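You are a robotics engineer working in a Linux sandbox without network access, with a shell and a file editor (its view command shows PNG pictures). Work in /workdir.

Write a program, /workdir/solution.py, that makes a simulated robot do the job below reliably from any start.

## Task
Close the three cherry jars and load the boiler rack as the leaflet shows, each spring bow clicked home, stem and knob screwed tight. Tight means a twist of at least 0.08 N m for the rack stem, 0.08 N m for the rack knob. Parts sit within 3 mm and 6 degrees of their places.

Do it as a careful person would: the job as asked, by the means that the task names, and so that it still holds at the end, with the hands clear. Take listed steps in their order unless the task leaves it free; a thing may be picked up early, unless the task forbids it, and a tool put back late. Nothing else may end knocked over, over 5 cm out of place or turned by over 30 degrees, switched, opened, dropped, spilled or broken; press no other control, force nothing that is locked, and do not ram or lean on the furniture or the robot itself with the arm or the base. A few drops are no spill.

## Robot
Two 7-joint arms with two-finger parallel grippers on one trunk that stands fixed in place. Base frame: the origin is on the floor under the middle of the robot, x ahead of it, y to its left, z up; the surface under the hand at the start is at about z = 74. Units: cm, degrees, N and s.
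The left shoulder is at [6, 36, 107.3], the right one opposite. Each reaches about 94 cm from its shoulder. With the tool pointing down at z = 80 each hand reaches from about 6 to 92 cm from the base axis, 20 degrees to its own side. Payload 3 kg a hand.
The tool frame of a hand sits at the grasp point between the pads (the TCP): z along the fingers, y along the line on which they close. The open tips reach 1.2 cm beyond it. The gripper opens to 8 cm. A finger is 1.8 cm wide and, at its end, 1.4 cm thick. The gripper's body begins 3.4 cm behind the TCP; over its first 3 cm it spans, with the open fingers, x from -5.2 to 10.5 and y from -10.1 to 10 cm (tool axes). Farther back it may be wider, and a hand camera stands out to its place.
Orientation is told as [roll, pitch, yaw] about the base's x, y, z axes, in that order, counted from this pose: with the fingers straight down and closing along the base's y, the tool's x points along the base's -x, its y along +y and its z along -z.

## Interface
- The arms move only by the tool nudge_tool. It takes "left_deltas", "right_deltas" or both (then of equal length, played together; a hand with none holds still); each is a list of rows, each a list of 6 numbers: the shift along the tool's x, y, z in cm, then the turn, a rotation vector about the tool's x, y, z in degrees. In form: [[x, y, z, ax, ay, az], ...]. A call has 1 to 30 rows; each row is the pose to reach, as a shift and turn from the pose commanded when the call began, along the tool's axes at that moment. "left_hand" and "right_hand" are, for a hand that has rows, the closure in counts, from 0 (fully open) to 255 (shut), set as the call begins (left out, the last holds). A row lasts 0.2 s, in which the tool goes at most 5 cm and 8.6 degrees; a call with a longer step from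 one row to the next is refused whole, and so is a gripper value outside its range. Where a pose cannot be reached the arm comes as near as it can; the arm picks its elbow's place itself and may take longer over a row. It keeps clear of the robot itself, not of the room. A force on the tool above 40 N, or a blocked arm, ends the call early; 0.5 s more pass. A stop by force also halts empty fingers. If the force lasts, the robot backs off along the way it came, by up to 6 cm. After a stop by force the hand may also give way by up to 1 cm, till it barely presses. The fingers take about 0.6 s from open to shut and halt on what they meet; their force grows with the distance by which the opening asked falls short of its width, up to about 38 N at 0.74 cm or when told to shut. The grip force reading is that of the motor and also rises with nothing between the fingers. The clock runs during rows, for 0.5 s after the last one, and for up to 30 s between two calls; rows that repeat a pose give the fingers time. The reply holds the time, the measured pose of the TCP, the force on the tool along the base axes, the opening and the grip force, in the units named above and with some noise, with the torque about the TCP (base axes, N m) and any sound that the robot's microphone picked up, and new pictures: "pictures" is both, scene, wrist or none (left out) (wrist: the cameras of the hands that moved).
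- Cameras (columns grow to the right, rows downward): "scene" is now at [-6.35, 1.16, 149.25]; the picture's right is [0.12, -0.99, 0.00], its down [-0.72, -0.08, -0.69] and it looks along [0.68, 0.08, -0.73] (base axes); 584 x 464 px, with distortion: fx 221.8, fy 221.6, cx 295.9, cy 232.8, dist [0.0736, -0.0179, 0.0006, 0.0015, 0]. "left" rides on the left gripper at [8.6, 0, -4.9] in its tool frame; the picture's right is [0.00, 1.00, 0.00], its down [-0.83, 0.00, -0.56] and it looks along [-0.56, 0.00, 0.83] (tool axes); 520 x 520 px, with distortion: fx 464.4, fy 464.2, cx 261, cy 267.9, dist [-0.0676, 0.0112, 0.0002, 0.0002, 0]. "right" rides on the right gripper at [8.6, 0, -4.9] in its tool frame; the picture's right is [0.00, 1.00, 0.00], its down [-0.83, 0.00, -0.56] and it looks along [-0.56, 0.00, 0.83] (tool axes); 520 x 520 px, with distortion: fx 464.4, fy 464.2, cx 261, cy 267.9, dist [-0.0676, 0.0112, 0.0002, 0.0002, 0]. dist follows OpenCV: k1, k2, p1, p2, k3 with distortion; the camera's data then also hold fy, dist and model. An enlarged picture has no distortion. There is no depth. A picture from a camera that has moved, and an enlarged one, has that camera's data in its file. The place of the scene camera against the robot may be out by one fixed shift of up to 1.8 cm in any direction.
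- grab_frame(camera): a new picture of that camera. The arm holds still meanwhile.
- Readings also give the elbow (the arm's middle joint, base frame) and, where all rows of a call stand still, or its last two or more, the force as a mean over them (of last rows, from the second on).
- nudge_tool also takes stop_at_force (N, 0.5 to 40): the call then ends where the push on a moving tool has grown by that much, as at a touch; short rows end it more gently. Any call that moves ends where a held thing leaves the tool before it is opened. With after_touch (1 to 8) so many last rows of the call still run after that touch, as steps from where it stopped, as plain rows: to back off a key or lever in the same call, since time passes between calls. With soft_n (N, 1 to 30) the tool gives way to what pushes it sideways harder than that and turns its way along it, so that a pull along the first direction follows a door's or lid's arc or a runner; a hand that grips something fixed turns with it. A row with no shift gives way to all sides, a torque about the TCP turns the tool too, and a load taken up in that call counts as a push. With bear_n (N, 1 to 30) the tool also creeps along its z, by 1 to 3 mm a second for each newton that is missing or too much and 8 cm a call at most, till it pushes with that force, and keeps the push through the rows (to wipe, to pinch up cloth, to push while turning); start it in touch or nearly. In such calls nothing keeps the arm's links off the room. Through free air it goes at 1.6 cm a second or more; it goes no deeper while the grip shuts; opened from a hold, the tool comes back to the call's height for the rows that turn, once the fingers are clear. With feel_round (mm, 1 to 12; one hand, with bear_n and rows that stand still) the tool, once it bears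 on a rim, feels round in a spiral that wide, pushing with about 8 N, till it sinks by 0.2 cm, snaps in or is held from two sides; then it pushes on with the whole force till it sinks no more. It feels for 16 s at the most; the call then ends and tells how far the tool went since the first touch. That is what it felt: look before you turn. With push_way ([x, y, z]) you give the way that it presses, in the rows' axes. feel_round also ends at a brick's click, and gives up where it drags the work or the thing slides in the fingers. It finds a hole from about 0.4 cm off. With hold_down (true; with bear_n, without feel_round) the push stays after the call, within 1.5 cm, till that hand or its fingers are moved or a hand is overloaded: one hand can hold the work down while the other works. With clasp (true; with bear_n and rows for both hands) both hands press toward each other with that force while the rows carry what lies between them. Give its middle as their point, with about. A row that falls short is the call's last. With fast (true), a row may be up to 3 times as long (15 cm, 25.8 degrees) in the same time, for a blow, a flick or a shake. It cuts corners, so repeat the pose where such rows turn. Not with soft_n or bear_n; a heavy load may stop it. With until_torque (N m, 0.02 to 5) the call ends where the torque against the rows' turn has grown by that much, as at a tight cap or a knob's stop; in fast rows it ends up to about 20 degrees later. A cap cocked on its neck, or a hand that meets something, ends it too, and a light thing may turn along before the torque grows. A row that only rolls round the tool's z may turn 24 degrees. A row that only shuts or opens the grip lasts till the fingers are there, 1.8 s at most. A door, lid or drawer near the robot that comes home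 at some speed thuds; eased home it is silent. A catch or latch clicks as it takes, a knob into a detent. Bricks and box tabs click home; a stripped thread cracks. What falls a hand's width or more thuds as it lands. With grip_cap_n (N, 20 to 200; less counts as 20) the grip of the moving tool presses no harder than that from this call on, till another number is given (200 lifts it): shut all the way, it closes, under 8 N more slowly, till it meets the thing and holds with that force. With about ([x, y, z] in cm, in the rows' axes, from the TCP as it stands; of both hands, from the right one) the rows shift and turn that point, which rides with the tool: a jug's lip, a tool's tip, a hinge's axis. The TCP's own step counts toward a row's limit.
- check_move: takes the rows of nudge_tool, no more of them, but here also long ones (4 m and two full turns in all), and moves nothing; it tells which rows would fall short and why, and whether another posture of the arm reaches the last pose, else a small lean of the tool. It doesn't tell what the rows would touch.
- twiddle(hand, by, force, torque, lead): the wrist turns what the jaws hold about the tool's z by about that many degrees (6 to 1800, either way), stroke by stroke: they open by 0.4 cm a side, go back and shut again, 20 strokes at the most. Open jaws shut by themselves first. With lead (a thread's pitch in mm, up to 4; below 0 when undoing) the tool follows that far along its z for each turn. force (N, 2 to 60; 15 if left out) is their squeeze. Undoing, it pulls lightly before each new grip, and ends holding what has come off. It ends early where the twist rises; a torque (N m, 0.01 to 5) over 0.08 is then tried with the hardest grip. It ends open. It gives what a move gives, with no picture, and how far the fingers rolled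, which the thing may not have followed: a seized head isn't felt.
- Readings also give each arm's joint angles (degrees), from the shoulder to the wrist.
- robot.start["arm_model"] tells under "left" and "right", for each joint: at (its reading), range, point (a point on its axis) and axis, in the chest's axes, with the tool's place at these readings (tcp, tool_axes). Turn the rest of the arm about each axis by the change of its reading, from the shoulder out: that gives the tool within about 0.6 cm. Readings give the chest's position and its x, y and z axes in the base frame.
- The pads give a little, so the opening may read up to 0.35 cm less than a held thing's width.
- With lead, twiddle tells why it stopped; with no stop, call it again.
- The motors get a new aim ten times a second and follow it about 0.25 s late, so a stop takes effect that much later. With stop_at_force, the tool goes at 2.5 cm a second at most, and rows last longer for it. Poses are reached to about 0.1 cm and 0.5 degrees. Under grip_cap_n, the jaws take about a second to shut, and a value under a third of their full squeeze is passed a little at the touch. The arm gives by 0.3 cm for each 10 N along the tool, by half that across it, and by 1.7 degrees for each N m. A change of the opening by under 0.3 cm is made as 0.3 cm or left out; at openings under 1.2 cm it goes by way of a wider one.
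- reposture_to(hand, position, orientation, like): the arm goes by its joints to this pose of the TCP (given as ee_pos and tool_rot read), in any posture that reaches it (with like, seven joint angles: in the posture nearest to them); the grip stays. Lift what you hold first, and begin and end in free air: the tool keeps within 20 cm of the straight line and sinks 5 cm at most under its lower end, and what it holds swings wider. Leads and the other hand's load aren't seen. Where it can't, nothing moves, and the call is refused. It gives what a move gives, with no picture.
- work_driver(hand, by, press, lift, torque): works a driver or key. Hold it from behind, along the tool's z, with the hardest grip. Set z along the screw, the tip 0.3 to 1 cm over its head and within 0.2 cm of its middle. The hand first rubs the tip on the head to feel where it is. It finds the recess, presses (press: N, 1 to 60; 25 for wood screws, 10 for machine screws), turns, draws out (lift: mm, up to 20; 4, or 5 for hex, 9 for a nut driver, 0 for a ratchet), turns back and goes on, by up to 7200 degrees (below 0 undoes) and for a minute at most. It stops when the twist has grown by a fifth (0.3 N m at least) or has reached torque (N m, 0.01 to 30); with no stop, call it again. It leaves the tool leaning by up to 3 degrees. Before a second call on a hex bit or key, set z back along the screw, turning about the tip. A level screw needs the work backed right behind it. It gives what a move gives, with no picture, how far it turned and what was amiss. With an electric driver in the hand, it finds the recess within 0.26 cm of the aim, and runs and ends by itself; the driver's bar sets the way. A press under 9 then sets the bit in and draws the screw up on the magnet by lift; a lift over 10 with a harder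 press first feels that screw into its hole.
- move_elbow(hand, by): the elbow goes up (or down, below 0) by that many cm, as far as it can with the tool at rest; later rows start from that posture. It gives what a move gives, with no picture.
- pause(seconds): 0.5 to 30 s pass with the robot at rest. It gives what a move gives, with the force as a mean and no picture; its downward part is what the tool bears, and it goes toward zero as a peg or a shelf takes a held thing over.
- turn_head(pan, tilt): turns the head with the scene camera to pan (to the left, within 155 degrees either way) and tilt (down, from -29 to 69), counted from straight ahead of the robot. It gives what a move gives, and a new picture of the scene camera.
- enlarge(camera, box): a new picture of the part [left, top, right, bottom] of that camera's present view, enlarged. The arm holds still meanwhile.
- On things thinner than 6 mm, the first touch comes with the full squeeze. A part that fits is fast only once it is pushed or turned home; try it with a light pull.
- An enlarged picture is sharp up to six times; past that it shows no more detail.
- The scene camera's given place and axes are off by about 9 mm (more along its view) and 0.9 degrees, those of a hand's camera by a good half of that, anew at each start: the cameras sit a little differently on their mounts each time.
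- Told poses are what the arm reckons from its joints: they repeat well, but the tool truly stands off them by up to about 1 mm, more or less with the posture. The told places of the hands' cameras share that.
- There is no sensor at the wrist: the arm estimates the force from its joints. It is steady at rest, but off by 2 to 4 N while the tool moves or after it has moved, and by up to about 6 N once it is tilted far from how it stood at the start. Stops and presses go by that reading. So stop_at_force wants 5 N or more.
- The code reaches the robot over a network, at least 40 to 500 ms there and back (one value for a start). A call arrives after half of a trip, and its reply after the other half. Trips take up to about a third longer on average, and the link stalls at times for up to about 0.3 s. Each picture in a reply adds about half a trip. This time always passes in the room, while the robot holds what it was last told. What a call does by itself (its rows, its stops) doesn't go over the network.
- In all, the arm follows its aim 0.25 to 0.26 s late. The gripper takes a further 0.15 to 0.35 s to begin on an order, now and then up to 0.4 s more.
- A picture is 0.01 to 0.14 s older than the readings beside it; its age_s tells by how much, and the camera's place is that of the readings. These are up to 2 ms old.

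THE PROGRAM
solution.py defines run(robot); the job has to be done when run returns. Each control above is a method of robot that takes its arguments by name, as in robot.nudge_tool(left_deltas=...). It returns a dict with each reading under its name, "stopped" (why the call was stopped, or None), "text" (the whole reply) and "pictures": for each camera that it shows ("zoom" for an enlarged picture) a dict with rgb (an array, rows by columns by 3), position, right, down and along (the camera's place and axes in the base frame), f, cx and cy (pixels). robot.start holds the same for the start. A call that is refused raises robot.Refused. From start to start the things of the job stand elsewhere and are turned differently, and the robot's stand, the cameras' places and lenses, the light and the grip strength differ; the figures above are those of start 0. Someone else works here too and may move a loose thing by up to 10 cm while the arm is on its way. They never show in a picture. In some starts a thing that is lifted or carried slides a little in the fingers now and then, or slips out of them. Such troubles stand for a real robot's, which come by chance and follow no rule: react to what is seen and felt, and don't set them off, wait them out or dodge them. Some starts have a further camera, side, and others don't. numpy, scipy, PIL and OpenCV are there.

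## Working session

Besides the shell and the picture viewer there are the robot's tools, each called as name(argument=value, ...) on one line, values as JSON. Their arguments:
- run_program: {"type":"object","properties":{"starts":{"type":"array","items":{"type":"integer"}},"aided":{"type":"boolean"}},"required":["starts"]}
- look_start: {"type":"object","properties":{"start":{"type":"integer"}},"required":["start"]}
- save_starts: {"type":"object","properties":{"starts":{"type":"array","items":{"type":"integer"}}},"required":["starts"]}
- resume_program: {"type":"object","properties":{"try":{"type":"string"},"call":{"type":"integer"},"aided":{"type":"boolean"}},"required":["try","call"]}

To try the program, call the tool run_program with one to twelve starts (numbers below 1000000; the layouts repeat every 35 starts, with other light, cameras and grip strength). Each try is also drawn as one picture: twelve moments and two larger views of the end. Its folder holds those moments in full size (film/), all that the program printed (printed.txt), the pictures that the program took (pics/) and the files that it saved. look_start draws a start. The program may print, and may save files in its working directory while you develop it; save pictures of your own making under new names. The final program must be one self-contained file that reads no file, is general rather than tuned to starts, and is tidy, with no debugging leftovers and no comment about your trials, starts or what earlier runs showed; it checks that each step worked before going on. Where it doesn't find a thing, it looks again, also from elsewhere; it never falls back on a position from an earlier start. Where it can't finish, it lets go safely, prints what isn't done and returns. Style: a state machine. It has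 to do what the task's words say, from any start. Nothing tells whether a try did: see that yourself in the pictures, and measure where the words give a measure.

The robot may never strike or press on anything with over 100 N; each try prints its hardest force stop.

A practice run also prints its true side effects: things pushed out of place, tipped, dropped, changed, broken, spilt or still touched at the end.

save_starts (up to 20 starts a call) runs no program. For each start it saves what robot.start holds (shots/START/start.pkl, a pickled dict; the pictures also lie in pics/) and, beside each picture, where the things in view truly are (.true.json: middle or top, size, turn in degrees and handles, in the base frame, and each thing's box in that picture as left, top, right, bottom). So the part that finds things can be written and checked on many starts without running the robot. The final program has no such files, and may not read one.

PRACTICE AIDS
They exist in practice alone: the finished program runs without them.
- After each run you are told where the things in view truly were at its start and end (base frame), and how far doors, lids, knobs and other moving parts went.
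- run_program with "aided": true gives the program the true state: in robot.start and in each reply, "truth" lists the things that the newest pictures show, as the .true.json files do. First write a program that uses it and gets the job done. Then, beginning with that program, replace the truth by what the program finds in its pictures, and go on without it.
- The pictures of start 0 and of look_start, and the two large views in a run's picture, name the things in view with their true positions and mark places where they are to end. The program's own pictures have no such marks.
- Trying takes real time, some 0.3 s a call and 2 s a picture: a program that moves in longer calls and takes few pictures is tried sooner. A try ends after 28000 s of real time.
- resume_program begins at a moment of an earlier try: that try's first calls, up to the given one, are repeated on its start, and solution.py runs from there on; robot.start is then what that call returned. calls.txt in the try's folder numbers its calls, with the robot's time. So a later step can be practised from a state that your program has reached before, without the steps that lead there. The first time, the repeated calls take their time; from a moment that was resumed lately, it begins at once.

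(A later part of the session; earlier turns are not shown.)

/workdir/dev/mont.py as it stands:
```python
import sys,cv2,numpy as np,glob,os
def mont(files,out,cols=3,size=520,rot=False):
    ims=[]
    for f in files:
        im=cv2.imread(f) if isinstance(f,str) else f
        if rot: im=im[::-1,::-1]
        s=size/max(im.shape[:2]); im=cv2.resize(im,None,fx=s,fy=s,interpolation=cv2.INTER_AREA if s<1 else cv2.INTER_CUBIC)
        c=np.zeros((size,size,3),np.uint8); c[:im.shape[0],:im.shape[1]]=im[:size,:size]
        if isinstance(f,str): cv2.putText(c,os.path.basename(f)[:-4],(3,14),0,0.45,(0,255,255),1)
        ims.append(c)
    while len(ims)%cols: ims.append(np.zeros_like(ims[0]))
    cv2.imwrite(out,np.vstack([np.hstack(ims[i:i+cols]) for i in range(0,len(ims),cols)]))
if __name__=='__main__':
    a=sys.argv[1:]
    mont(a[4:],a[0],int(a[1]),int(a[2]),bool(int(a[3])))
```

resume_program(try="runs/009_start0", call=39, aided=true)

```text
start 0: the program ran to its end; ended at 198 s after 115 calls; force stops 0; side effects: none; picture: runs/011_start0/film.png
truly, at the start (base frame, cm): boiler rack middle [57.9, 3.7, 76.3], turned 179.0 degrees; cherry jar middle [42.1, 38.7, 78.1], turned -177.0 degrees; rubber ring middle [47.9, -14.9, 76.5], turned 175.0 degrees; glass lid middle [56.8, -15.7, 77.0], turned -95.0 degrees; cherry jar middle [41.5, 15.7, 78.1], turned -62.0 degrees; rubber ring middle [47.2, -23.4, 76.5], turned 175.0 degrees; glass lid middle [56.1, -24.1, 77.0], turned -95.0 degrees; cherry jar middle [53.3, 35.5, 78.1], turned -82.0 degrees; rubber ring middle [46.5, -31.9, 76.5], turned 175.0 degrees; glass lid middle [55.4, -32.6, 77.0], turned -95.0 degrees; boiler thermometer middle [72.4, 37.5, 84.2], turned -119.0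 degrees; spring bow middle [71.2, -37.6, 74.6], turned 117.0 degrees; spring bow middle [74.9, -2.1, 74.6], turned -107.0 degrees; spring bow middle [77.6, -26.1, 74.6], turned 42.0 degrees; rack stem middle [65.6, 25.3, 83.1], turned -119.0 degrees; rack knob middle [69.0, 31.4, 78.1], turned -119.0 degrees
truly, at the end (base frame, cm): boiler rack middle [57.9, 3.7, 76.3], turned 179.0 degrees; cherry jar middle [53.3, 6.6, 79.3], turned -177.0 degrees; rubber ring middle [52.8, 6.8, 82.7], turned 149.0 degrees; glass lid middle [53.3, 6.5, 83.4], turned -95.0 degrees; cherry jar middle [58.0, -1.8, 79.3], turned -62.0 degrees; rubber ring middle [63.4, 6.7, 82.7], turned 27.0 degrees; glass lid middle [62.9, 6.5, 83.4], turned -95.0 degrees; cherry jar middle [62.9, 6.5, 79.3], turned -83.0 degrees; rubber ring middle [58.0, -2.2, 82.7], turned -91.0 degrees; glass lid middle [58.0, -1.8, 83.4], turned -95.0 degrees; boiler thermometer middle [72.4, 37.5, 84.2], turned -119.0 degrees; spring bow middle [71.2, -37.6, 74.6], turned 117.0 degrees; spring bow middle [74.9, -2.1, 74.6], turned -107.0 degrees; spring bow middle [77.6, -26.1, 74.6], turned 42.0 degrees; rack stem middle [65.6, 25.3, 83.1], turned -119.0 degrees; rack knob middle [69.0, 31.4, 78.1], turned -119.0 degrees
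```

```bash
cd /workdir; R=$(ls -d runs/* | tail -1); echo $R; grep -v zoom $R/log.txt | sed 's/T=\[[^]]*\]//' | cut -c1-170 | head -70; Z=($(ls $R/pics/*zoom.png)); python3 dev/mont.py /tmp/m1.png 6 270 1 ${Z[@]: -30}
```

```text
runs/011_start0
[4]  right t=71.7 p=[44.49, -14.59, 77.01] r=[-0.2, 0.0, 174.8] F=[0.2, 0.6, -0.1]  w=3.0 g=0.0 stop= 
[5] grip 0 right t=73.2 p=[44.49, -14.59, 77.01] r=[-0.2, 0.0, 174.8] F=[0.1, 0.7, 0.0]  w=1.07 g=37.7 stop= 
[6]  right t=74.6 p=[44.46, -14.57, 77.99] r=[-0.2, 0.0, 174.8] F=[-0.2, -0.4, -0.4]  w=1.07 g=37.9 stop= 
[8]  right t=76.1 p=[44.47, -14.62, 88.96] r=[-0.2, 0.0, 174.8] F=[-0.2, 0.7, 0.6]  w=1.07 g=37.9 stop= 
    [([47.9, -15.0, 88.6], 174.0, 2), ([47.2, -23.4, 76.5], 175.0, 0), ([46.5, -31.9, 76.5], 175.0, 0), ([71.2, -37.6, 74.6], 117.0, 90), ([74.9, -2.1, 74.6], -107.0, 90)
[16] down right t=83.5 p=[49.85, 8.59, 83.27] r=[0.0, -0.1, 148.7] F=[-1.2, 1.3, 0.5]  w=1.07 g=38.1 stop= 
    [([52.8, 6.8, 82.9], 148.0, 2), ([47.2, -23.4, 76.5], 175.0, 0), ([46.5, -31.9, 76.5], 175.0, 0), ([71.2, -37.6, 74.6], 117.0, 90), ([74.9, -2.1, 74.6], -107.0, 90), 
[19] grip 2.2 right t=85.3 p=[49.84, 8.58, 83.27] r=[0.0, -0.1, 148.7] F=[-0.9, 1.1, 0.7]  w=2.18 g=0.2 stop= 
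    [([52.8, 6.8, 82.7], 149.0, 0), ([47.2, -23.4, 76.5], 175.0, 0), ([46.5, -31.9, 76.5], 175.0, 0), ([71.2, -37.6, 74.6], 117.0, 90), ([74.9, -2.1, 74.6], -107.0, 90), 
[25]  right t=94.7 p=[43.79, -23.08, 76.98] r=[0.0, 0.0, 174.9] F=[0.6, 1.1, 1.1]  w=3.0 g=0.0 stop= 
[26] grip 0 right t=96.3 p=[43.79, -23.08, 76.99] r=[0.0, 0.0, 174.9] F=[1.0, 1.2, 0.9]  w=1.07 g=37.8 stop= 
[27]  right t=97.7 p=[43.77, -23.07, 77.96] r=[0.0, 0.0, 174.9] F=[0.0, 0.9, -0.6]  w=1.07 g=37.9 stop= 
[29]  right t=99.2 p=[43.78, -23.16, 89.0] r=[-0.1, 0.0, 174.9] F=[0.7, 0.5, -0.6]  w=1.07 g=37.7 stop= 
    [([52.8, 6.8, 82.7], 149.0, 0), ([47.2, -23.4, 88.6], 175.0, 0), ([46.5, -31.9, 76.5], 175.0, 0), ([71.2, -37.6, 74.6], 117.0, 90), ([74.9, -2.1, 74.6], -107.0, 90), 
[37] down right t=108.8 p=[66.56, 8.31, 83.43] r=[0.2, 0.2, 28.7] F=[-0.5, -0.2, 4.7]  w=1.07 g=37.8 stop= 
    [([52.8, 6.8, 82.7], 149.0, 0), ([63.5, 6.7, 83.3], 29.0, 6), ([46.5, -31.9, 76.5], 175.0, 0), ([71.2, -37.6, 74.6], 117.0, 90), ([74.9, -2.1, 74.6], -107.0, 90), ([7
[40] grip 2.2 right t=110.5 p=[66.5, 8.27, 83.22] r=[0.0, -0.2, 28.7] F=[0.4, 1.4, 0.7]  w=2.18 g=0.1 stop= 
    [([52.8, 6.8, 82.7], 149.0, 0), ([63.5, 6.7, 83.1], 29.0, 9), ([46.5, -31.9, 76.5], 175.0, 0), ([71.2, -37.6, 74.6], 117.0, 90), ([74.9, -2.1, 74.6], -107.0, 90), ([7
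[46]  right t=120.2 p=[43.04, -31.53, 76.96] r=[0.0, 0.0, -5.3] F=[0.7, 0.3, 0.4]  w=3.0 g=0.0 stop= 
[47] grip 0 right t=121.8 p=[43.03, -31.52, 76.96] r=[0.0, 0.0, -5.3] F=[0.9, 0.4, 0.6]  w=1.07 g=38.1 stop= 
[48]  right t=123.2 p=[43.02, -31.58, 77.96] r=[0.0, 0.0, -5.3] F=[0.0, -0.1, -1.2]  w=1.07 g=38.1 stop= 
[50]  right t=124.7 p=[43.02, -31.59, 89.01] r=[0.0, 0.0, -5.3] F=[1.1, -0.1, 0.5]  w=1.07 g=38.1 stop= 
    [([52.8, 6.8, 82.7], 149.0, 0), ([63.5, 6.7, 83.1], 29.0, 9), ([46.5, -31.9, 88.6], 174.0, 1), ([71.2, -37.6, 74.6], 117.0, 90), ([74.9, -2.1, 74.6], -107.0, 90), ([7
[58] down right t=132.9 p=[58.01, -5.84, 83.29] r=[-0.2, 0.2, 89.0] F=[0.8, 0.9, 0.4]  w=1.07 g=38.0 stop= 
    [([52.8, 6.8, 82.7], 149.0, 0), ([63.5, 6.7, 83.1], 29.0, 9), ([58.1, -2.3, 82.9], -91.0, 2), ([71.2, -37.6, 74.6], 117.0, 90), ([74.9, -2.1, 74.6], -107.0, 90), ([77
[61] grip 2.2 right t=134.8 p=[58.01, -5.84, 83.29] r=[-0.2, 0.2, 89.1] F=[1.3, 0.7, 0.4]  w=2.18 g=0.1 stop= 
    [([52.8, 6.8, 82.7], 149.0, 0), ([63.5, 6.7, 83.1], 29.0, 9), ([58.1, -2.3, 82.7], -91.0, 0), ([71.2, -37.6, 74.6], 117.0, 90), ([74.9, -2.1, 74.6], -107.0, 90), ([77
[67]  right t=143.0 p=[56.82, -15.72, 77.79] r=[0.0, -0.1, -0.3] F=[0.9, 1.9, 0.5]  w=7.25 g=0.1 stop= 
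[68] grip 0 right t=144.6 p=[56.82, -15.72, 77.78] r=[0.1, -0.1, -0.3] F=[0.6, 1.8, 0.5]  w=5.7 g=38.1 stop= 
[69]  right t=145.9 p=[56.87, -15.73, 78.81] r=[0.1, -0.1, -0.3] F=[0.5, 0.7, -0.6]  w=5.7 g=38.0 stop= 
    [([56.9, -15.7, 89.0], -95.0, 0), ([56.1, -24.1, 77.0], -95.0, 0), ([55.4, -32.6, 77.0], -95.0, 0)]
[76] down right t=153.4 p=[53.34, 6.53, 84.23] r=[0.0, 0.0, 0.0] F=[-0.2, -0.3, 0.8]  w=5.7 g=38.0 stop=stopped in row 10 (right hand): the force on the tool changed by a
    [([53.3, 6.5, 83.4], -95.0, 0), ([55.4, -32.6, 77.0], -95.0, 0)]
[79] grip 6.8 right t=155.3 p=[53.33, 6.53, 84.23] r=[0.0, 0.0, 0.0] F=[-0.6, -0.1, 0.9]  w=6.81 g=0.0 stop= 
    [([53.3, 6.5, 83.4], -95.0, 0), ([55.4, -32.6, 77.0], -95.0, 0)]
[84]  right t=161.6 p=[56.12, -24.07, 77.7] r=[0.0, 0.0, 0.0] F=[0.6, 0.2, 0.0]  w=7.18 g=0.1 stop= 
[85] grip 0 right t=163.2 p=[56.12, -24.1, 77.71] r=[0.0, 0.0, 0.0] F=[1.0, 0.7, 0.7]  w=5.7 g=37.9 stop= 
[86]  right t=164.6 p=[56.09, -24.15, 78.73] r=[0.0, 0.0, 0.0] F=[-0.1, 1.2, -1.0]  w=5.7 g=38.2 stop= 
    [([53.3, 6.5, 83.4], -95.0, 0), ([56.0, -24.1, 89.0], -95.0, 0), ([55.4, -32.6, 77.0], -95.0, 0)]
[93] down right t=173.9 p=[62.88, 6.46, 84.14] r=[0.1, 0.0, 0.0] F=[0.7, -0.5, 0.6]  w=5.7 g=37.6 stop=stopped in row 10 (right hand): the force on the tool changed by as
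    [([53.3, 6.5, 83.4], -95.0, 0), ([62.9, 6.5, 83.4], -95.0, 0), ([55.4, -32.6, 77.0], -95.0, 0)]
[96] grip 6.8 right t=175.7 p=[62.88, 6.46, 84.14] r=[0.1, 0.0, 0.0] F=[0.5, -0.1, 0.8]  w=6.77 g=0.0 stop= 
    [([53.3, 6.5, 83.4], -95.0, 0), ([62.9, 6.5, 83.4], -95.0, 0), ([55.4, -32.6, 77.0], -95.0, 0)]
[101]  right t=182.3 p=[55.46, -32.64, 77.85] r=[0.1, 0.0, 0.0] F=[0.3, 0.6, 1.4]  w=7.18 g=0.1 stop= 
[102] grip 0 right t=184.4 p=[55.46, -32.64, 77.85] r=[0.1, 0.0, 0.0] F=[0.2, 0.2, 1.5]  w=5.7 g=38.6 stop= 
[103]  right t=185.8 p=[55.44, -32.55, 78.78] r=[0.1, 0.0, 0.0] F=[0.8, -0.2, -0.7]  w=5.7 g=38.2 stop= 
    [([53.3, 6.5, 83.4], -95.0, 0), ([55.3, -32.6, 88.9], -95.0, 0), ([51.9, -23.8, 75.4], -95.0, 0)]
[110] down right t=193.9 p=[58.06, -1.84, 84.25] r=[0.1, 0.0, 0.0] F=[0.0, 0.1, -0.1]  w=5.7 g=38.0 stop=stopped in row 10 (right hand): the force on the tool changed by 
    [([53.3, 6.5, 83.4], -95.0, 0), ([58.0, -1.8, 83.4], -95.0, 0)]
[113] grip 6.8 right t=195.7 p=[58.06, -1.83, 84.25] r=[0.1, 0.0, 0.0] F=[-0.4, 0.3, -0.2]  w=6.81 g=0.1 stop= 
    [([53.3, 6.5, 83.4], -95.0, 0), ([62.9, 6.5, 83.4], -95.0, 0), ([58.0, -1.8, 83.4], -95.0, 0)]
```

View /tmp/m1.png

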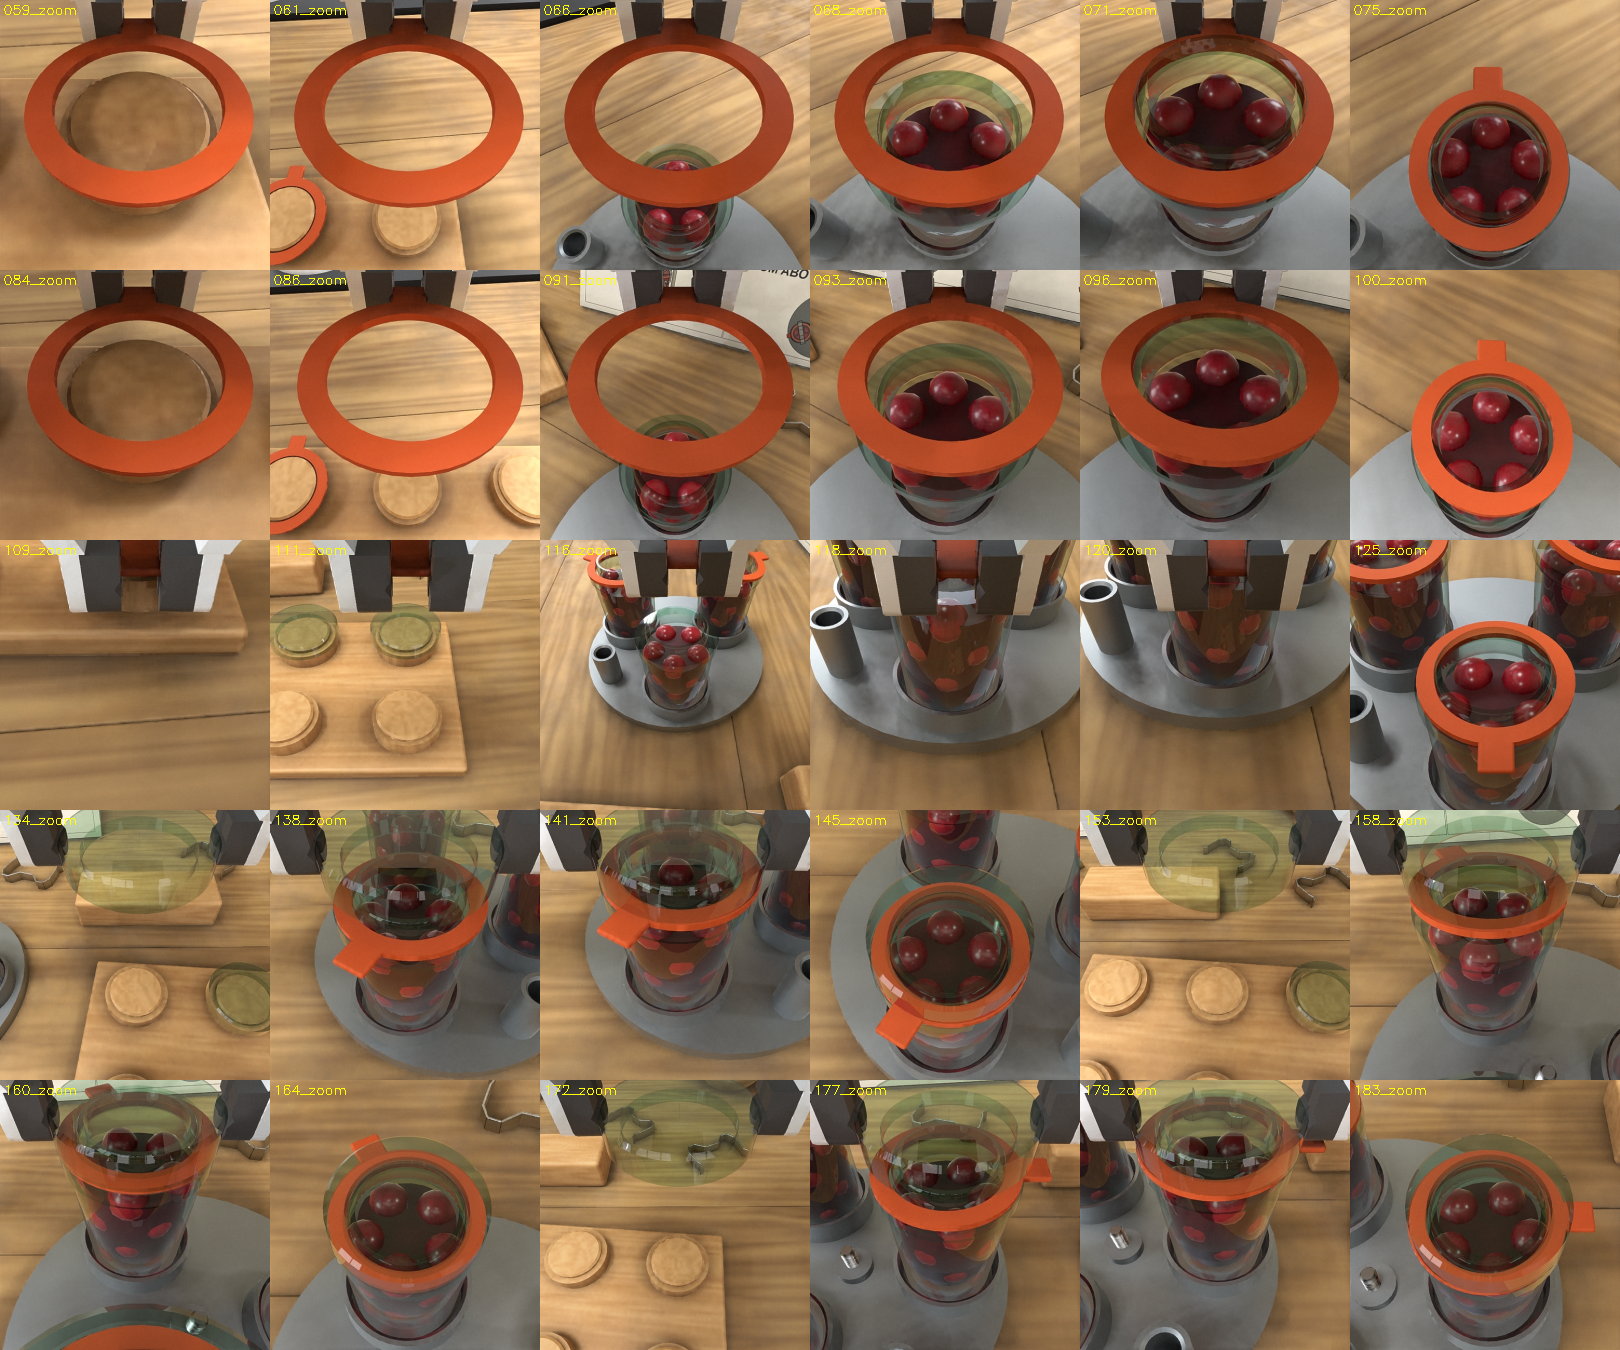

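```bash
cd /workdir && ls -la && cat dev/lib0.py && ls runs && tail -5 runs/011_start0/calls.txt
```

```text
total 40
drwxr-xr-x  7 agent agent 4096 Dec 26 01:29 .
drwxr-xr-x 22 root  root  4096 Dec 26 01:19 ..
drwxr-xr-x  2 agent agent 4096 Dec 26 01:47 dev
drwxr-xr-x  2 agent agent 4096 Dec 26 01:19 pics
drwxr-xr-x 19 agent agent 4096 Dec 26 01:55 runs
drwxr-xr-x 22 agent agent 4096 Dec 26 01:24 shots
-rw-r--r--  1 agent agent 5574 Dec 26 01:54 solution.py
drwxr-xr-x  3 agent agent 4096 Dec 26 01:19 start0
import numpy as np, cv2, pickle
from scipy.spatial.transform import Rotation as Rot
np.set_printoptions(precision=2,suppress=True,linewidth=170)
R0=np.diag([-1.,1,-1])
def rot(rpy): return Rot.from_euler('xyz',rpy,degrees=True).as_matrix()@R0
def rv(v): return Rot.from_rotvec(v,degrees=True).as_matrix()
def logr(R): return Rot.from_matrix(R).as_rotvec(degrees=True)
CAMP=np.array([8.6,0,-4.9]); CAMA=np.array([-0.5627,0,0.8266])
def project(pic,P):
    d=np.asarray(P,float)-pic['position']
    x=d@pic['right']/(d@pic['along']); y=d@pic['down']/(d@pic['along'])
    if 'dist' in pic:
        k1,k2,p1,p2,k3=pic['dist']; r2=x*x+y*y; g=1+k1*r2+k2*r2*r2
        x,y=x*g+2*p1*x*y+p2*(r2+2*x*x),y*g+p1*(r2+2*y*y)+2*p2*x*y
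    return np.array([pic['cx']+pic['f']*x,pic['cy']+pic.get('fy',pic['f'])*y])
import builtins
_log=open('log.txt','w')
def print(*a,**k): builtins.print(*a,file=_log,flush=True)
def cnt(w): return int(np.clip(round(255*(1-w/8)),0,255))
class A:
    def __init__(s,robot):
        s.r=robot; s.last=robot.start; s.cmd={h:s.pose(h) for h in ('left','right')}; s.sc=None
    def pose(s,h): return np.array(s.last[h+'_ee_pos']),rot(s.last[h+'_tool_rot'])
    def sync(s,h): s.cmd[h]=s.pose(h)
    def rep(s,h,tag=''):
        L=s.last
        extra={k:v for k,v in L.items() if 'mean force' not in k and not k.startswith('stopped') and k not in ('stopped','text','t','truth','pictures','chest position','chest axes','head pan, tilt') and not any(k.endswith(e) for e in ('ee_pos','tool_rot','ft_force','wrist_torque','_width','finger_force','joint angles','_elbow',"z of"))}
        print(f"[{s.r._n}] {tag} {h} t={L['t']} p={L[h+'_ee_pos']} r={L[h+'_tool_rot']} F={L[h+'_ft_force']} T={L[h+'_wrist_torque']} w={L[h+'_width']} g={L[h+'_finger_force']} stop={(L['stopped'] or '')[:110]} {extra or ''}")
    def go(s,h,p,rpy=None,step=4.5,astep=8,hold=1,w=None,tag='',quiet=False,**k):
        R1=s.cmd[h][1] if rpy is None else rot(rpy) if len(np.shape(rpy))==1 else rpy
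        if w is not None: k[h+'_hand']=cnt(w)
        p=np.array(p,float)
        for it in range(9):
            p0,Rr=s.cmd[h]
            d=Rr.T@(p-p0); wv=logr(Rr.T@R1)
            n=int(max(np.ceil(np.linalg.norm(d)/step),np.ceil(np.linalg.norm(wv)/astep),1))
            m=min(n,30-hold)
            rows=[list(np.r_[d,wv]*(i+1)/n) for i in range(m)]
            rows+=[rows[-1]]*hold
            s.last=s.r.nudge_tool(**{h+'_deltas':rows},**k)
            s.cmd[h]=(p0+Rr@np.array(rows[-1][:3]),Rr@rv(rows[-1][3:]))
            if s.last['stopped'] or 'bear_n' in k or any('out of reach' in q for q in s.last): s.sync(h); break
            if n==m: break
        if not quiet: s.rep(h,tag)
    def by(s,h,d,**k): s.go(h,s.cmd[h][0]+d,**k)
    def grip(s,h,w,**k):
        s.last=s.r.nudge_tool(**{h+'_deltas':[[0]*6]*3,h+'_hand':cnt(w)},**k); s.rep(h,f'grip {w}')
    def zoom(s,cam,P,size):
        if cam=='scene':
            if s.sc is None: s.sc=s.r.grab_frame(camera=cam)['pictures'][cam]
            pic=s.sc
        else:
            p,R=s.pose(cam); pic=dict(position=p+R@CAMP,right=R[:,1],along=R@CAMA,down=R@np.array([-0.8266,0,-0.5627]),f=464.4,cx=261,cy=267.9,dist=[-0.0676,0.0112,0,0,0])
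        c=project(pic,P); d=(np.array(P)-pic['position'])@pic['along']; h=size/2*pic['f']/d
        H,W=(464,584) if cam=='scene' else (520,520)
        b=[max(0,c[0]-h),max(0,c[1]-h),min(W,c[0]+h),min(H,c[1]+h)]
        r=s.r.enlarge(camera=cam,box=[int(round(v)) for v in b]); s.tr=r.get('truth'); print(f'[{s.r._n}] zoom',cam); return r
    def view(s,h,P,dist,rpy,size):
        R=rot(rpy); p=np.array(P)-R@CAMA*dist-R@CAMP
        s.go(h,p,rpy,quiet=True); return s.zoom(h,P,size)
    def truth(s,name,cam='scene'):
        r=s.r.grab_frame(camera=cam)
        for t in r['truth']:
            if name in t['name']: print('   ',t)
U=lambda d:np.array([np.cos(np.radians(d)),np.sin(np.radians(d))])
002_start1
003_start0
004_start0
005_start0
006_start0
007_start0
007_start12
007_start15
007_start18
007_start4
007_start9
008_start0
008_start18
008_start9
009_start0
010_start0
011_start0
150 194.1 s grab_frame
151 195.7 s nudge_tool
152 197.5 s nudge_tool
153 197.6 s enlarge
154 197.7 s grab_frame
```

```bash
cd /workdir && cat dev/cal0.py && cat dev/geo0.py && cat dev/geo1.py && cat dev/mont.py
```

```text
import pickle,sys,cv2,numpy as np,time
from scipy.spatial.transform import Rotation as Rot
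from scipy.optimize import least_squares
np.set_printoptions(precision=3,suppress=True,linewidth=170)
class View:
    def __init__(s,p,d=np.zeros(6)):
        s.pic=p; s.rgb=p['rgb']; s.f=p['f']; s.c=np.array([p['cx'],p['cy']]); s.set(d)
    def set(s,d):
        R=np.array([s.pic['right'],s.pic['down'],s.pic['along']]).T
        u,_,v=np.linalg.svd(R); R=u@v
        s.p=s.pic['position']+R@d[:3]; s.R=R@Rot.from_rotvec(d[3:6],degrees=True).as_matrix()
    def proj(s,P):
        q=(np.asarray(P)-s.p)@s.R; return s.c+s.f*q[...,:2]/q[...,2:]
    def ray(s,uv):
        q=(np.asarray(uv)-s.c)/s.f; q=np.concatenate([q,np.ones_like(q[...,:1])],-1)@s.R.T
        return q/np.linalg.norm(q,axis=-1,keepdims=True)
    def at(s,uv,z):
        r=s.ray(uv); return s.p+r*((z-s.p[2])/r[...,2:])
    def ortho(s,c,z,half,res):
        g=(np.arange(int(2*half*res))+.0)/res-half
        X,Y=np.meshgrid(c[0]+g,c[1]+g); uv=s.proj(np.dstack([X,Y,np.full_like(X,z)])).astype(np.float32)
        H,W=s.rgb.shape[:2]
        ok=(uv[...,0]>1)&(uv[...,0]<W-2)&(uv[...,1]>1)&(uv[...,1]<H-2)
        return cv2.remap(s.rgb,uv[...,0],uv[...,1],cv2.INTER_LINEAR,borderMode=cv2.BORDER_REPLICATE),ok,np.dstack([X,Y,np.full_like(X,z)])
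def calib(pics,c,verbose=False):
    V=[View(p) for p in pics]; d=np.zeros(6); res=14; half=22; z=74.
    for it,S in enumerate((22,6,3)):
        for v in V: v.set(d)
        O=[]
        for v in V:
            im,ok,G=v.ortho(c,z,half,res)
            g=np.log(im.astype(np.float32).mean(2)+5); g=cv2.GaussianBlur(g,(0,0),1.0)-cv2.GaussianBlur(g,(0,0),7)
            wood=(im[...,0]>1.25*im[...,2].astype(float))
            O.append((g,cv2.erode((ok&wood).astype(np.uint8),np.ones((9,9)))))
        r=24; obs=[]; N=O[0][0].shape[0]
        for i in range(len(V)):
          for j in range(i+1,len(V)):
            for y in range(r+S,N-r-S,r):
              for x in range(r+S,N-r-S,r):
                if not(O[i][1][y-r:y+r,x-r:x+r].all() and O[j][1][y-r:y+r,x-r:x+r].all()): continue
                t=O[i][0][y-r:y+r+1,x-r:x+r+1]; m=cv2.matchTemplate(O[j][0][y-r-S:y+r+S+1,x-r-S:x+r+S+1],t,cv2.TM_CCOEFF_NORMED)
                b,a=np.unravel_index(m.argmax(),m.shape)
                if m[b,a]<0.75 or min(a,b)==0 or max(a,b)==2*S: continue
                q=m[b-1:b+2,a-1:a+2]; Hs=-np.array([[q[1,0]-2*q[1,1]+q[1,2],(q[0,0]+q[2,2]-q[0,2]-q[2,0])/4],[(q[0,0]+q[2,2]-q[0,2]-q[2,0])/4,q[0,1]-2*q[1,1]+q[2,1]]])
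                w,U=np.linalg.eigh(Hs)
                if w[0]<=1e-4: continue
                sh=np.array([a-S,b-S])+np.linalg.solve(Hs,[(q[1,2]-q[1,0])/2,(q[2,1]-q[0,1])/2])
                P=G[y,x]; Q=P+np.r_[sh/res,0]
                obs.append((i,j,V[i].proj(P),V[j].proj(Q),(U*np.sqrt(w/w[1])).T))
        I,J,A,B,W=[np.array(k) for k in zip(*obs)]
        def f(x):
            PA=np.zeros((len(I),3));PB=PA.copy()
            for k,v in enumerate(V):
                v.set(x[:6]); PA[I==k]=v.at(A[I==k],x[6]); PB[J==k]=v.at(B[J==k],x[6])
            return np.r_[np.einsum('nij,nj->ni',W,(PA-PB)[:,:2]).ravel()/0.03,x[:6]/1.0]
        s=least_squares(f,np.r_[d,z],loss='soft_l1'); s=least_squares(f,s.x,loss='cauchy'); d=s.x[:6]; z=s.x[6]
        if verbose or it==2: print(len(obs),s.x,np.median(np.abs(s.fun))*0.03)
    for v in V: v.set(d)
    return V,d,z
if __name__=='__main__':
  for s in (0,4,9,12,15,18):
    o=pickle.load(open(f'runs/007_start{s}/survey.pkl','rb')); T=o['truth']
    rack=[t for t in T if t['name']=='boiler rack'][0]['centre']
    ring=np.mean([t['centre'] for t in T if t['name']=='rubber ring'],0)
    for h,c in (('left',rack),('right',ring)):
        t=time.time(); V,d,z=calib(o[h],c); o[h+'_d']=d
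    pickle.dump(o,open(f'dev/survey{s}.pkl','wb'))
  print(time.time()-t)
import pickle,sys,cv2,numpy as np,json
sys.path.insert(0,'dev')
from cal0 import View
from mont import mont
def load(run,name,d):
    j=json.load(open(f'{run}/pics/{name}.json')); p={k:np.array(v) if isinstance(v,list) else v for k,v in j.items()}
    p['rgb']=cv2.imread(f'{run}/pics/{name}.png')[...,::-1].copy(); return View(p,d)
def grad(v,sig=0.8):
    g=cv2.GaussianBlur(np.sqrt(v.rgb.astype(np.float32)),(0,0),sig)
    return cv2.Sobel(g,-1,1,0)/8,cv2.Sobel(g,-1,0,1)/8
def circ_score(v,G,c,r,z,n=120):
    a=np.linspace(0,2*np.pi,n,endpoint=False); r=np.asarray(r)[...,None]; z=np.asarray(z)[...,None]
    P=np.stack(np.broadcast_arrays(c[0]+r*np.cos(a),c[1]+r*np.sin(a),z),-1); T=np.stack([-np.sin(a),np.cos(a),0*a],-1)
    uv=v.proj(P); t=v.proj(P+0.01*T)-uv; t/=np.linalg.norm(t,axis=-1,keepdims=True)
    m=uv.reshape(-1,n,2).astype(np.float32)
    gx=cv2.remap(G[0],m,None,cv2.INTER_LINEAR).reshape(*uv.shape[:-1],3); gy=cv2.remap(G[1],m,None,cv2.INTER_LINEAR).reshape(*uv.shape[:-1],3)
    e=np.linalg.norm(gx*t[...,1:]-gy*t[...,:1],axis=-1)
    return (e/(e+0.25)).mean(-1)
def rzmap(V,c,rr,zz,out):
    R,Z=np.meshgrid(rr,zz); S=sum(circ_score(v,grad(v),c,R,Z) for v in V)/len(V)
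    from scipy.ndimage import maximum_filter
    pk=np.argwhere((S==maximum_filter(S,5))); pk=sorted(pk,key=lambda k:-S[tuple(k)])[:out]
    print([(round(float(R[tuple(k)]),2),round(float(Z[tuple(k)]),2),round(float(S[tuple(k)]),2)) for k in pk])
    return S
def centre(V,c,circs,rng=0.3,st=0.02):
    Gs=[grad(v) for v in V]; best=(-1,)
    r,z=np.array(circs).T
    for st,rng in ((rng/4,rng),(rng/20,rng/4)):
        c0=np.array(c)
        for dx in np.arange(-rng,rng+1e-6,st):
            for dy in np.arange(-rng,rng+1e-6,st):
                q=c0[:2]+[dx,dy]; s=sum(circ_score(v,G,q,r,z).mean() for v,G in zip(V,Gs))/len(V)
                if s>best[0]: best=(s,q)
        c=best[1]
    return best
if __name__=='__main__':
  for s in (0,9,18):
    o=pickle.load(open(f'dev/survey{s}.pkl','rb')); V=[View(p,o['left_d']) for p in o['left']]
    t=[t for t in o['truth'] if t['name']=='boiler rack'][0]; c=t['centre']
    sc,c=centre(V,c,[(9.2,75.2),(9.2,74)]); print(s,t['centre'],t['yaw'],c,sc)
    rzmap(V,c,np.arange(8.8,9.5,0.02),np.arange(73.7,75.8,0.03),3)
    rzmap(V,c,np.arange(0.2,1.5,0.02),np.arange(74.8,78,0.03),6)
    for k in (90,210,330):
        a=np.radians(t['yaw']+k); q=c+5.55*np.array([np.cos(a),np.sin(a)])
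        sc,q=centre(V,q,[(2.95,77),(2.8,77),(2.68,76.87)]); print(k,np.linalg.norm(q-c),(np.degrees(np.arctan2(*(q-c)[::-1]))-t['yaw'])%360)
    rzmap(V,q,np.arange(2.4,3.2,0.02),np.arange(74.8,77.6,0.03),7)
    a=np.radians(t['yaw']+30); q=c+7.4*np.array([np.cos(a),np.sin(a)])
    sc,q=centre(V,q,[(1.0,78.7),(0.7,78.6)],0.5); print('sock',np.linalg.norm(q-c),(np.degrees(np.arctan2(*(q-c)[::-1]))-t['yaw'])%360)
    rzmap(V,q,np.arange(0.4,1.3,0.02),np.arange(78,79.2,0.03),5)
    if s!=9:
        V=[View(p,o['right_d']) for p in o['right']]
        for t in o['truth']:
            if t['name']=='rubber ring': sc,q=centre(V,t['centre'],[(2.9,76.6),(2.2,76.6)],0.6); print('ring',t['centre'],t['yaw'],q)
        rzmap(V,q,np.arange(1.8,3.2,0.02),np.arange(75,77.2,0.03),7)
        for t in o['truth']:
            if t['name']=='glass lid': sc,q=centre(V,t['centre'],[(2.9,77.5),(2.9,76.4)],0.3); print('lid',t['centre'],t['yaw'],q)
        rzmap(V,q,np.arange(1.8,3.2,0.02),np.arange(75,78,0.03),9)
import sys; sys.path.insert(0,'dev')
from geo0 import *
o=pickle.load(open('dev/surveyb0.pkl','rb')); dl,dr=o['left_d'],o['right_d']
L=lambda n:load('runs/004_start0',n+'_zoom',dl); R=lambda n:load('runs/004_start0',n+'_zoom',dr)
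def draw(v,c,circs,im=None,S=2):
    if im is None: im=cv2.resize(v.rgb[...,::-1],None,fx=S,fy=S,interpolation=cv2.INTER_CUBIC)
    a=np.linspace(0,2*np.pi,48,endpoint=False)
    for r,z in circs:
        for u in (v.proj(np.c_[c[0]+r*np.cos(a),c[1]+r*np.sin(a),z+0*a])+0.5)*S-0.5: cv2.circle(im,(int(round(u[0])),int(round(u[1]))),1,(0,255,0),-1)
    return im
if __name__=='__main__':
    V=[L('017'),L('020')]
    sc,c=centre(V,[57.95,3.7],[(9.2,75.25)]); print(c)
    for k in (90,210,330):
        a=np.radians(179+k); q=c+5.6*np.array([np.cos(a),np.sin(a)])
        sc,q=centre(V,q,[(2.97,76.95),(2.8,76.95),(2.67,76.8)],0.15); print(k,np.linalg.norm(q-c),(np.degrees(np.arctan2(*(q-c)[::-1]))-179)%360)
        rzmap(V,q,np.arange(2.4,3.2,0.01),np.arange(74.8,77.6,0.02),6)
    a=np.radians(179+30); q=c+7.4*np.array([np.cos(a),np.sin(a)])
    sc,q=centre(V,q,[(1.05,78.75),(0.67,78.6),(.81,78.75)],0.3); print('sock',np.linalg.norm(q-c),(np.degrees(np.arctan2(*(q-c)[::-1]))-179)%360)
    rzmap(V,q,np.arange(0.4,1.3,0.01),np.arange(78,79.2,0.02),5)
    V=[L('017'),L('020'),L('022')]
    sc,q=centre(V,c,[(1.1,75.85)],0.2); print(q); rzmap(V,q,np.arange(0.2,1.5,0.01),np.arange(74.8,78,0.02),8)
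    V=[L('026'),L('029')]; sc,q=centre(V,[41.55,15.7],[(2.9,81.6),(2.1,82.2)],0.3); print('jar',q)
    rzmap(V,q,np.arange(1.6,3.1,0.01),np.arange(80,82.6,0.02),12); rzmap(V[:1],q,np.arange(2,3.1,0.01),np.arange(73.5,75,0.02),4)
    V=[R('048'),R('063')]; sc,q=centre(V,[47.7,-23.4],[(2.9,76.65),(2.2,76.65)],0.3); print('ring',q)
    rzmap(V,q,np.arange(1.8,3.1,0.01),np.arange(75,77.2,0.02),10)
    V=[R('051'),R('061')]; sc,q=centre(V,[56.1,-24.1],[(2.9,76.45),(2.9,77.5)],0.3); print('lid',q)
    rzmap(V,q,np.arange(1.8,3.1,0.01),np.arange(75,78,0.02),12)
    v=R('054'); im=v.rgb[::-1,::-1]
    pts=np.array([(156,441),(158,407),(131,379),(79,291),(79,237),(121,210),(203,235),(289,190),(315,108),(361,93),(403,125),(447,217),(453,257),(485,272)],float)
    P=v.at(519-pts,75.25)[:,:2]; m=(P+P[::-1]).mean(0)/2; ex=(P[::-1]-P)[:7].sum(0); ex/=np.linalg.norm(ex); ez=np.array([-ex[1],ex[0]])
    Q=np.c_[(P-m)@ex,(P-m)@ez]; Q[:,1]-=Q[6:8,1].mean(); print(Q.round(2).tolist()); print(P[6:8].mean(0),ex)
import sys,cv2,numpy as np,glob,os
def mont(files,out,cols=3,size=520,rot=False):
    ims=[]
    for f in files:
        im=cv2.imread(f) if isinstance(f,str) else f
        if rot: im=im[::-1,::-1]
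        s=size/max(im.shape[:2]); im=cv2.resize(im,None,fx=s,fy=s,interpolation=cv2.INTER_AREA if s<1 else cv2.INTER_CUBIC)
        c=np.zeros((size,size,3),np.uint8); c[:im.shape[0],:im.shape[1]]=im[:size,:size]
        if isinstance(f,str): cv2.putText(c,os.path.basename(f)[:-4],(3,14),0,0.45,(0,255,255),1)
        ims.append(c)
    while len(ims)%cols: ims.append(np.zeros_like(ims[0]))
    cv2.imwrite(out,np.vstack([np.hstack(ims[i:i+cols]) for i in range(0,len(ims),cols)]))
if __name__=='__main__':
    a=sys.argv[1:]
    mont(a[4:],a[0],int(a[1]),int(a[2]),bool(int(a[3])))
```

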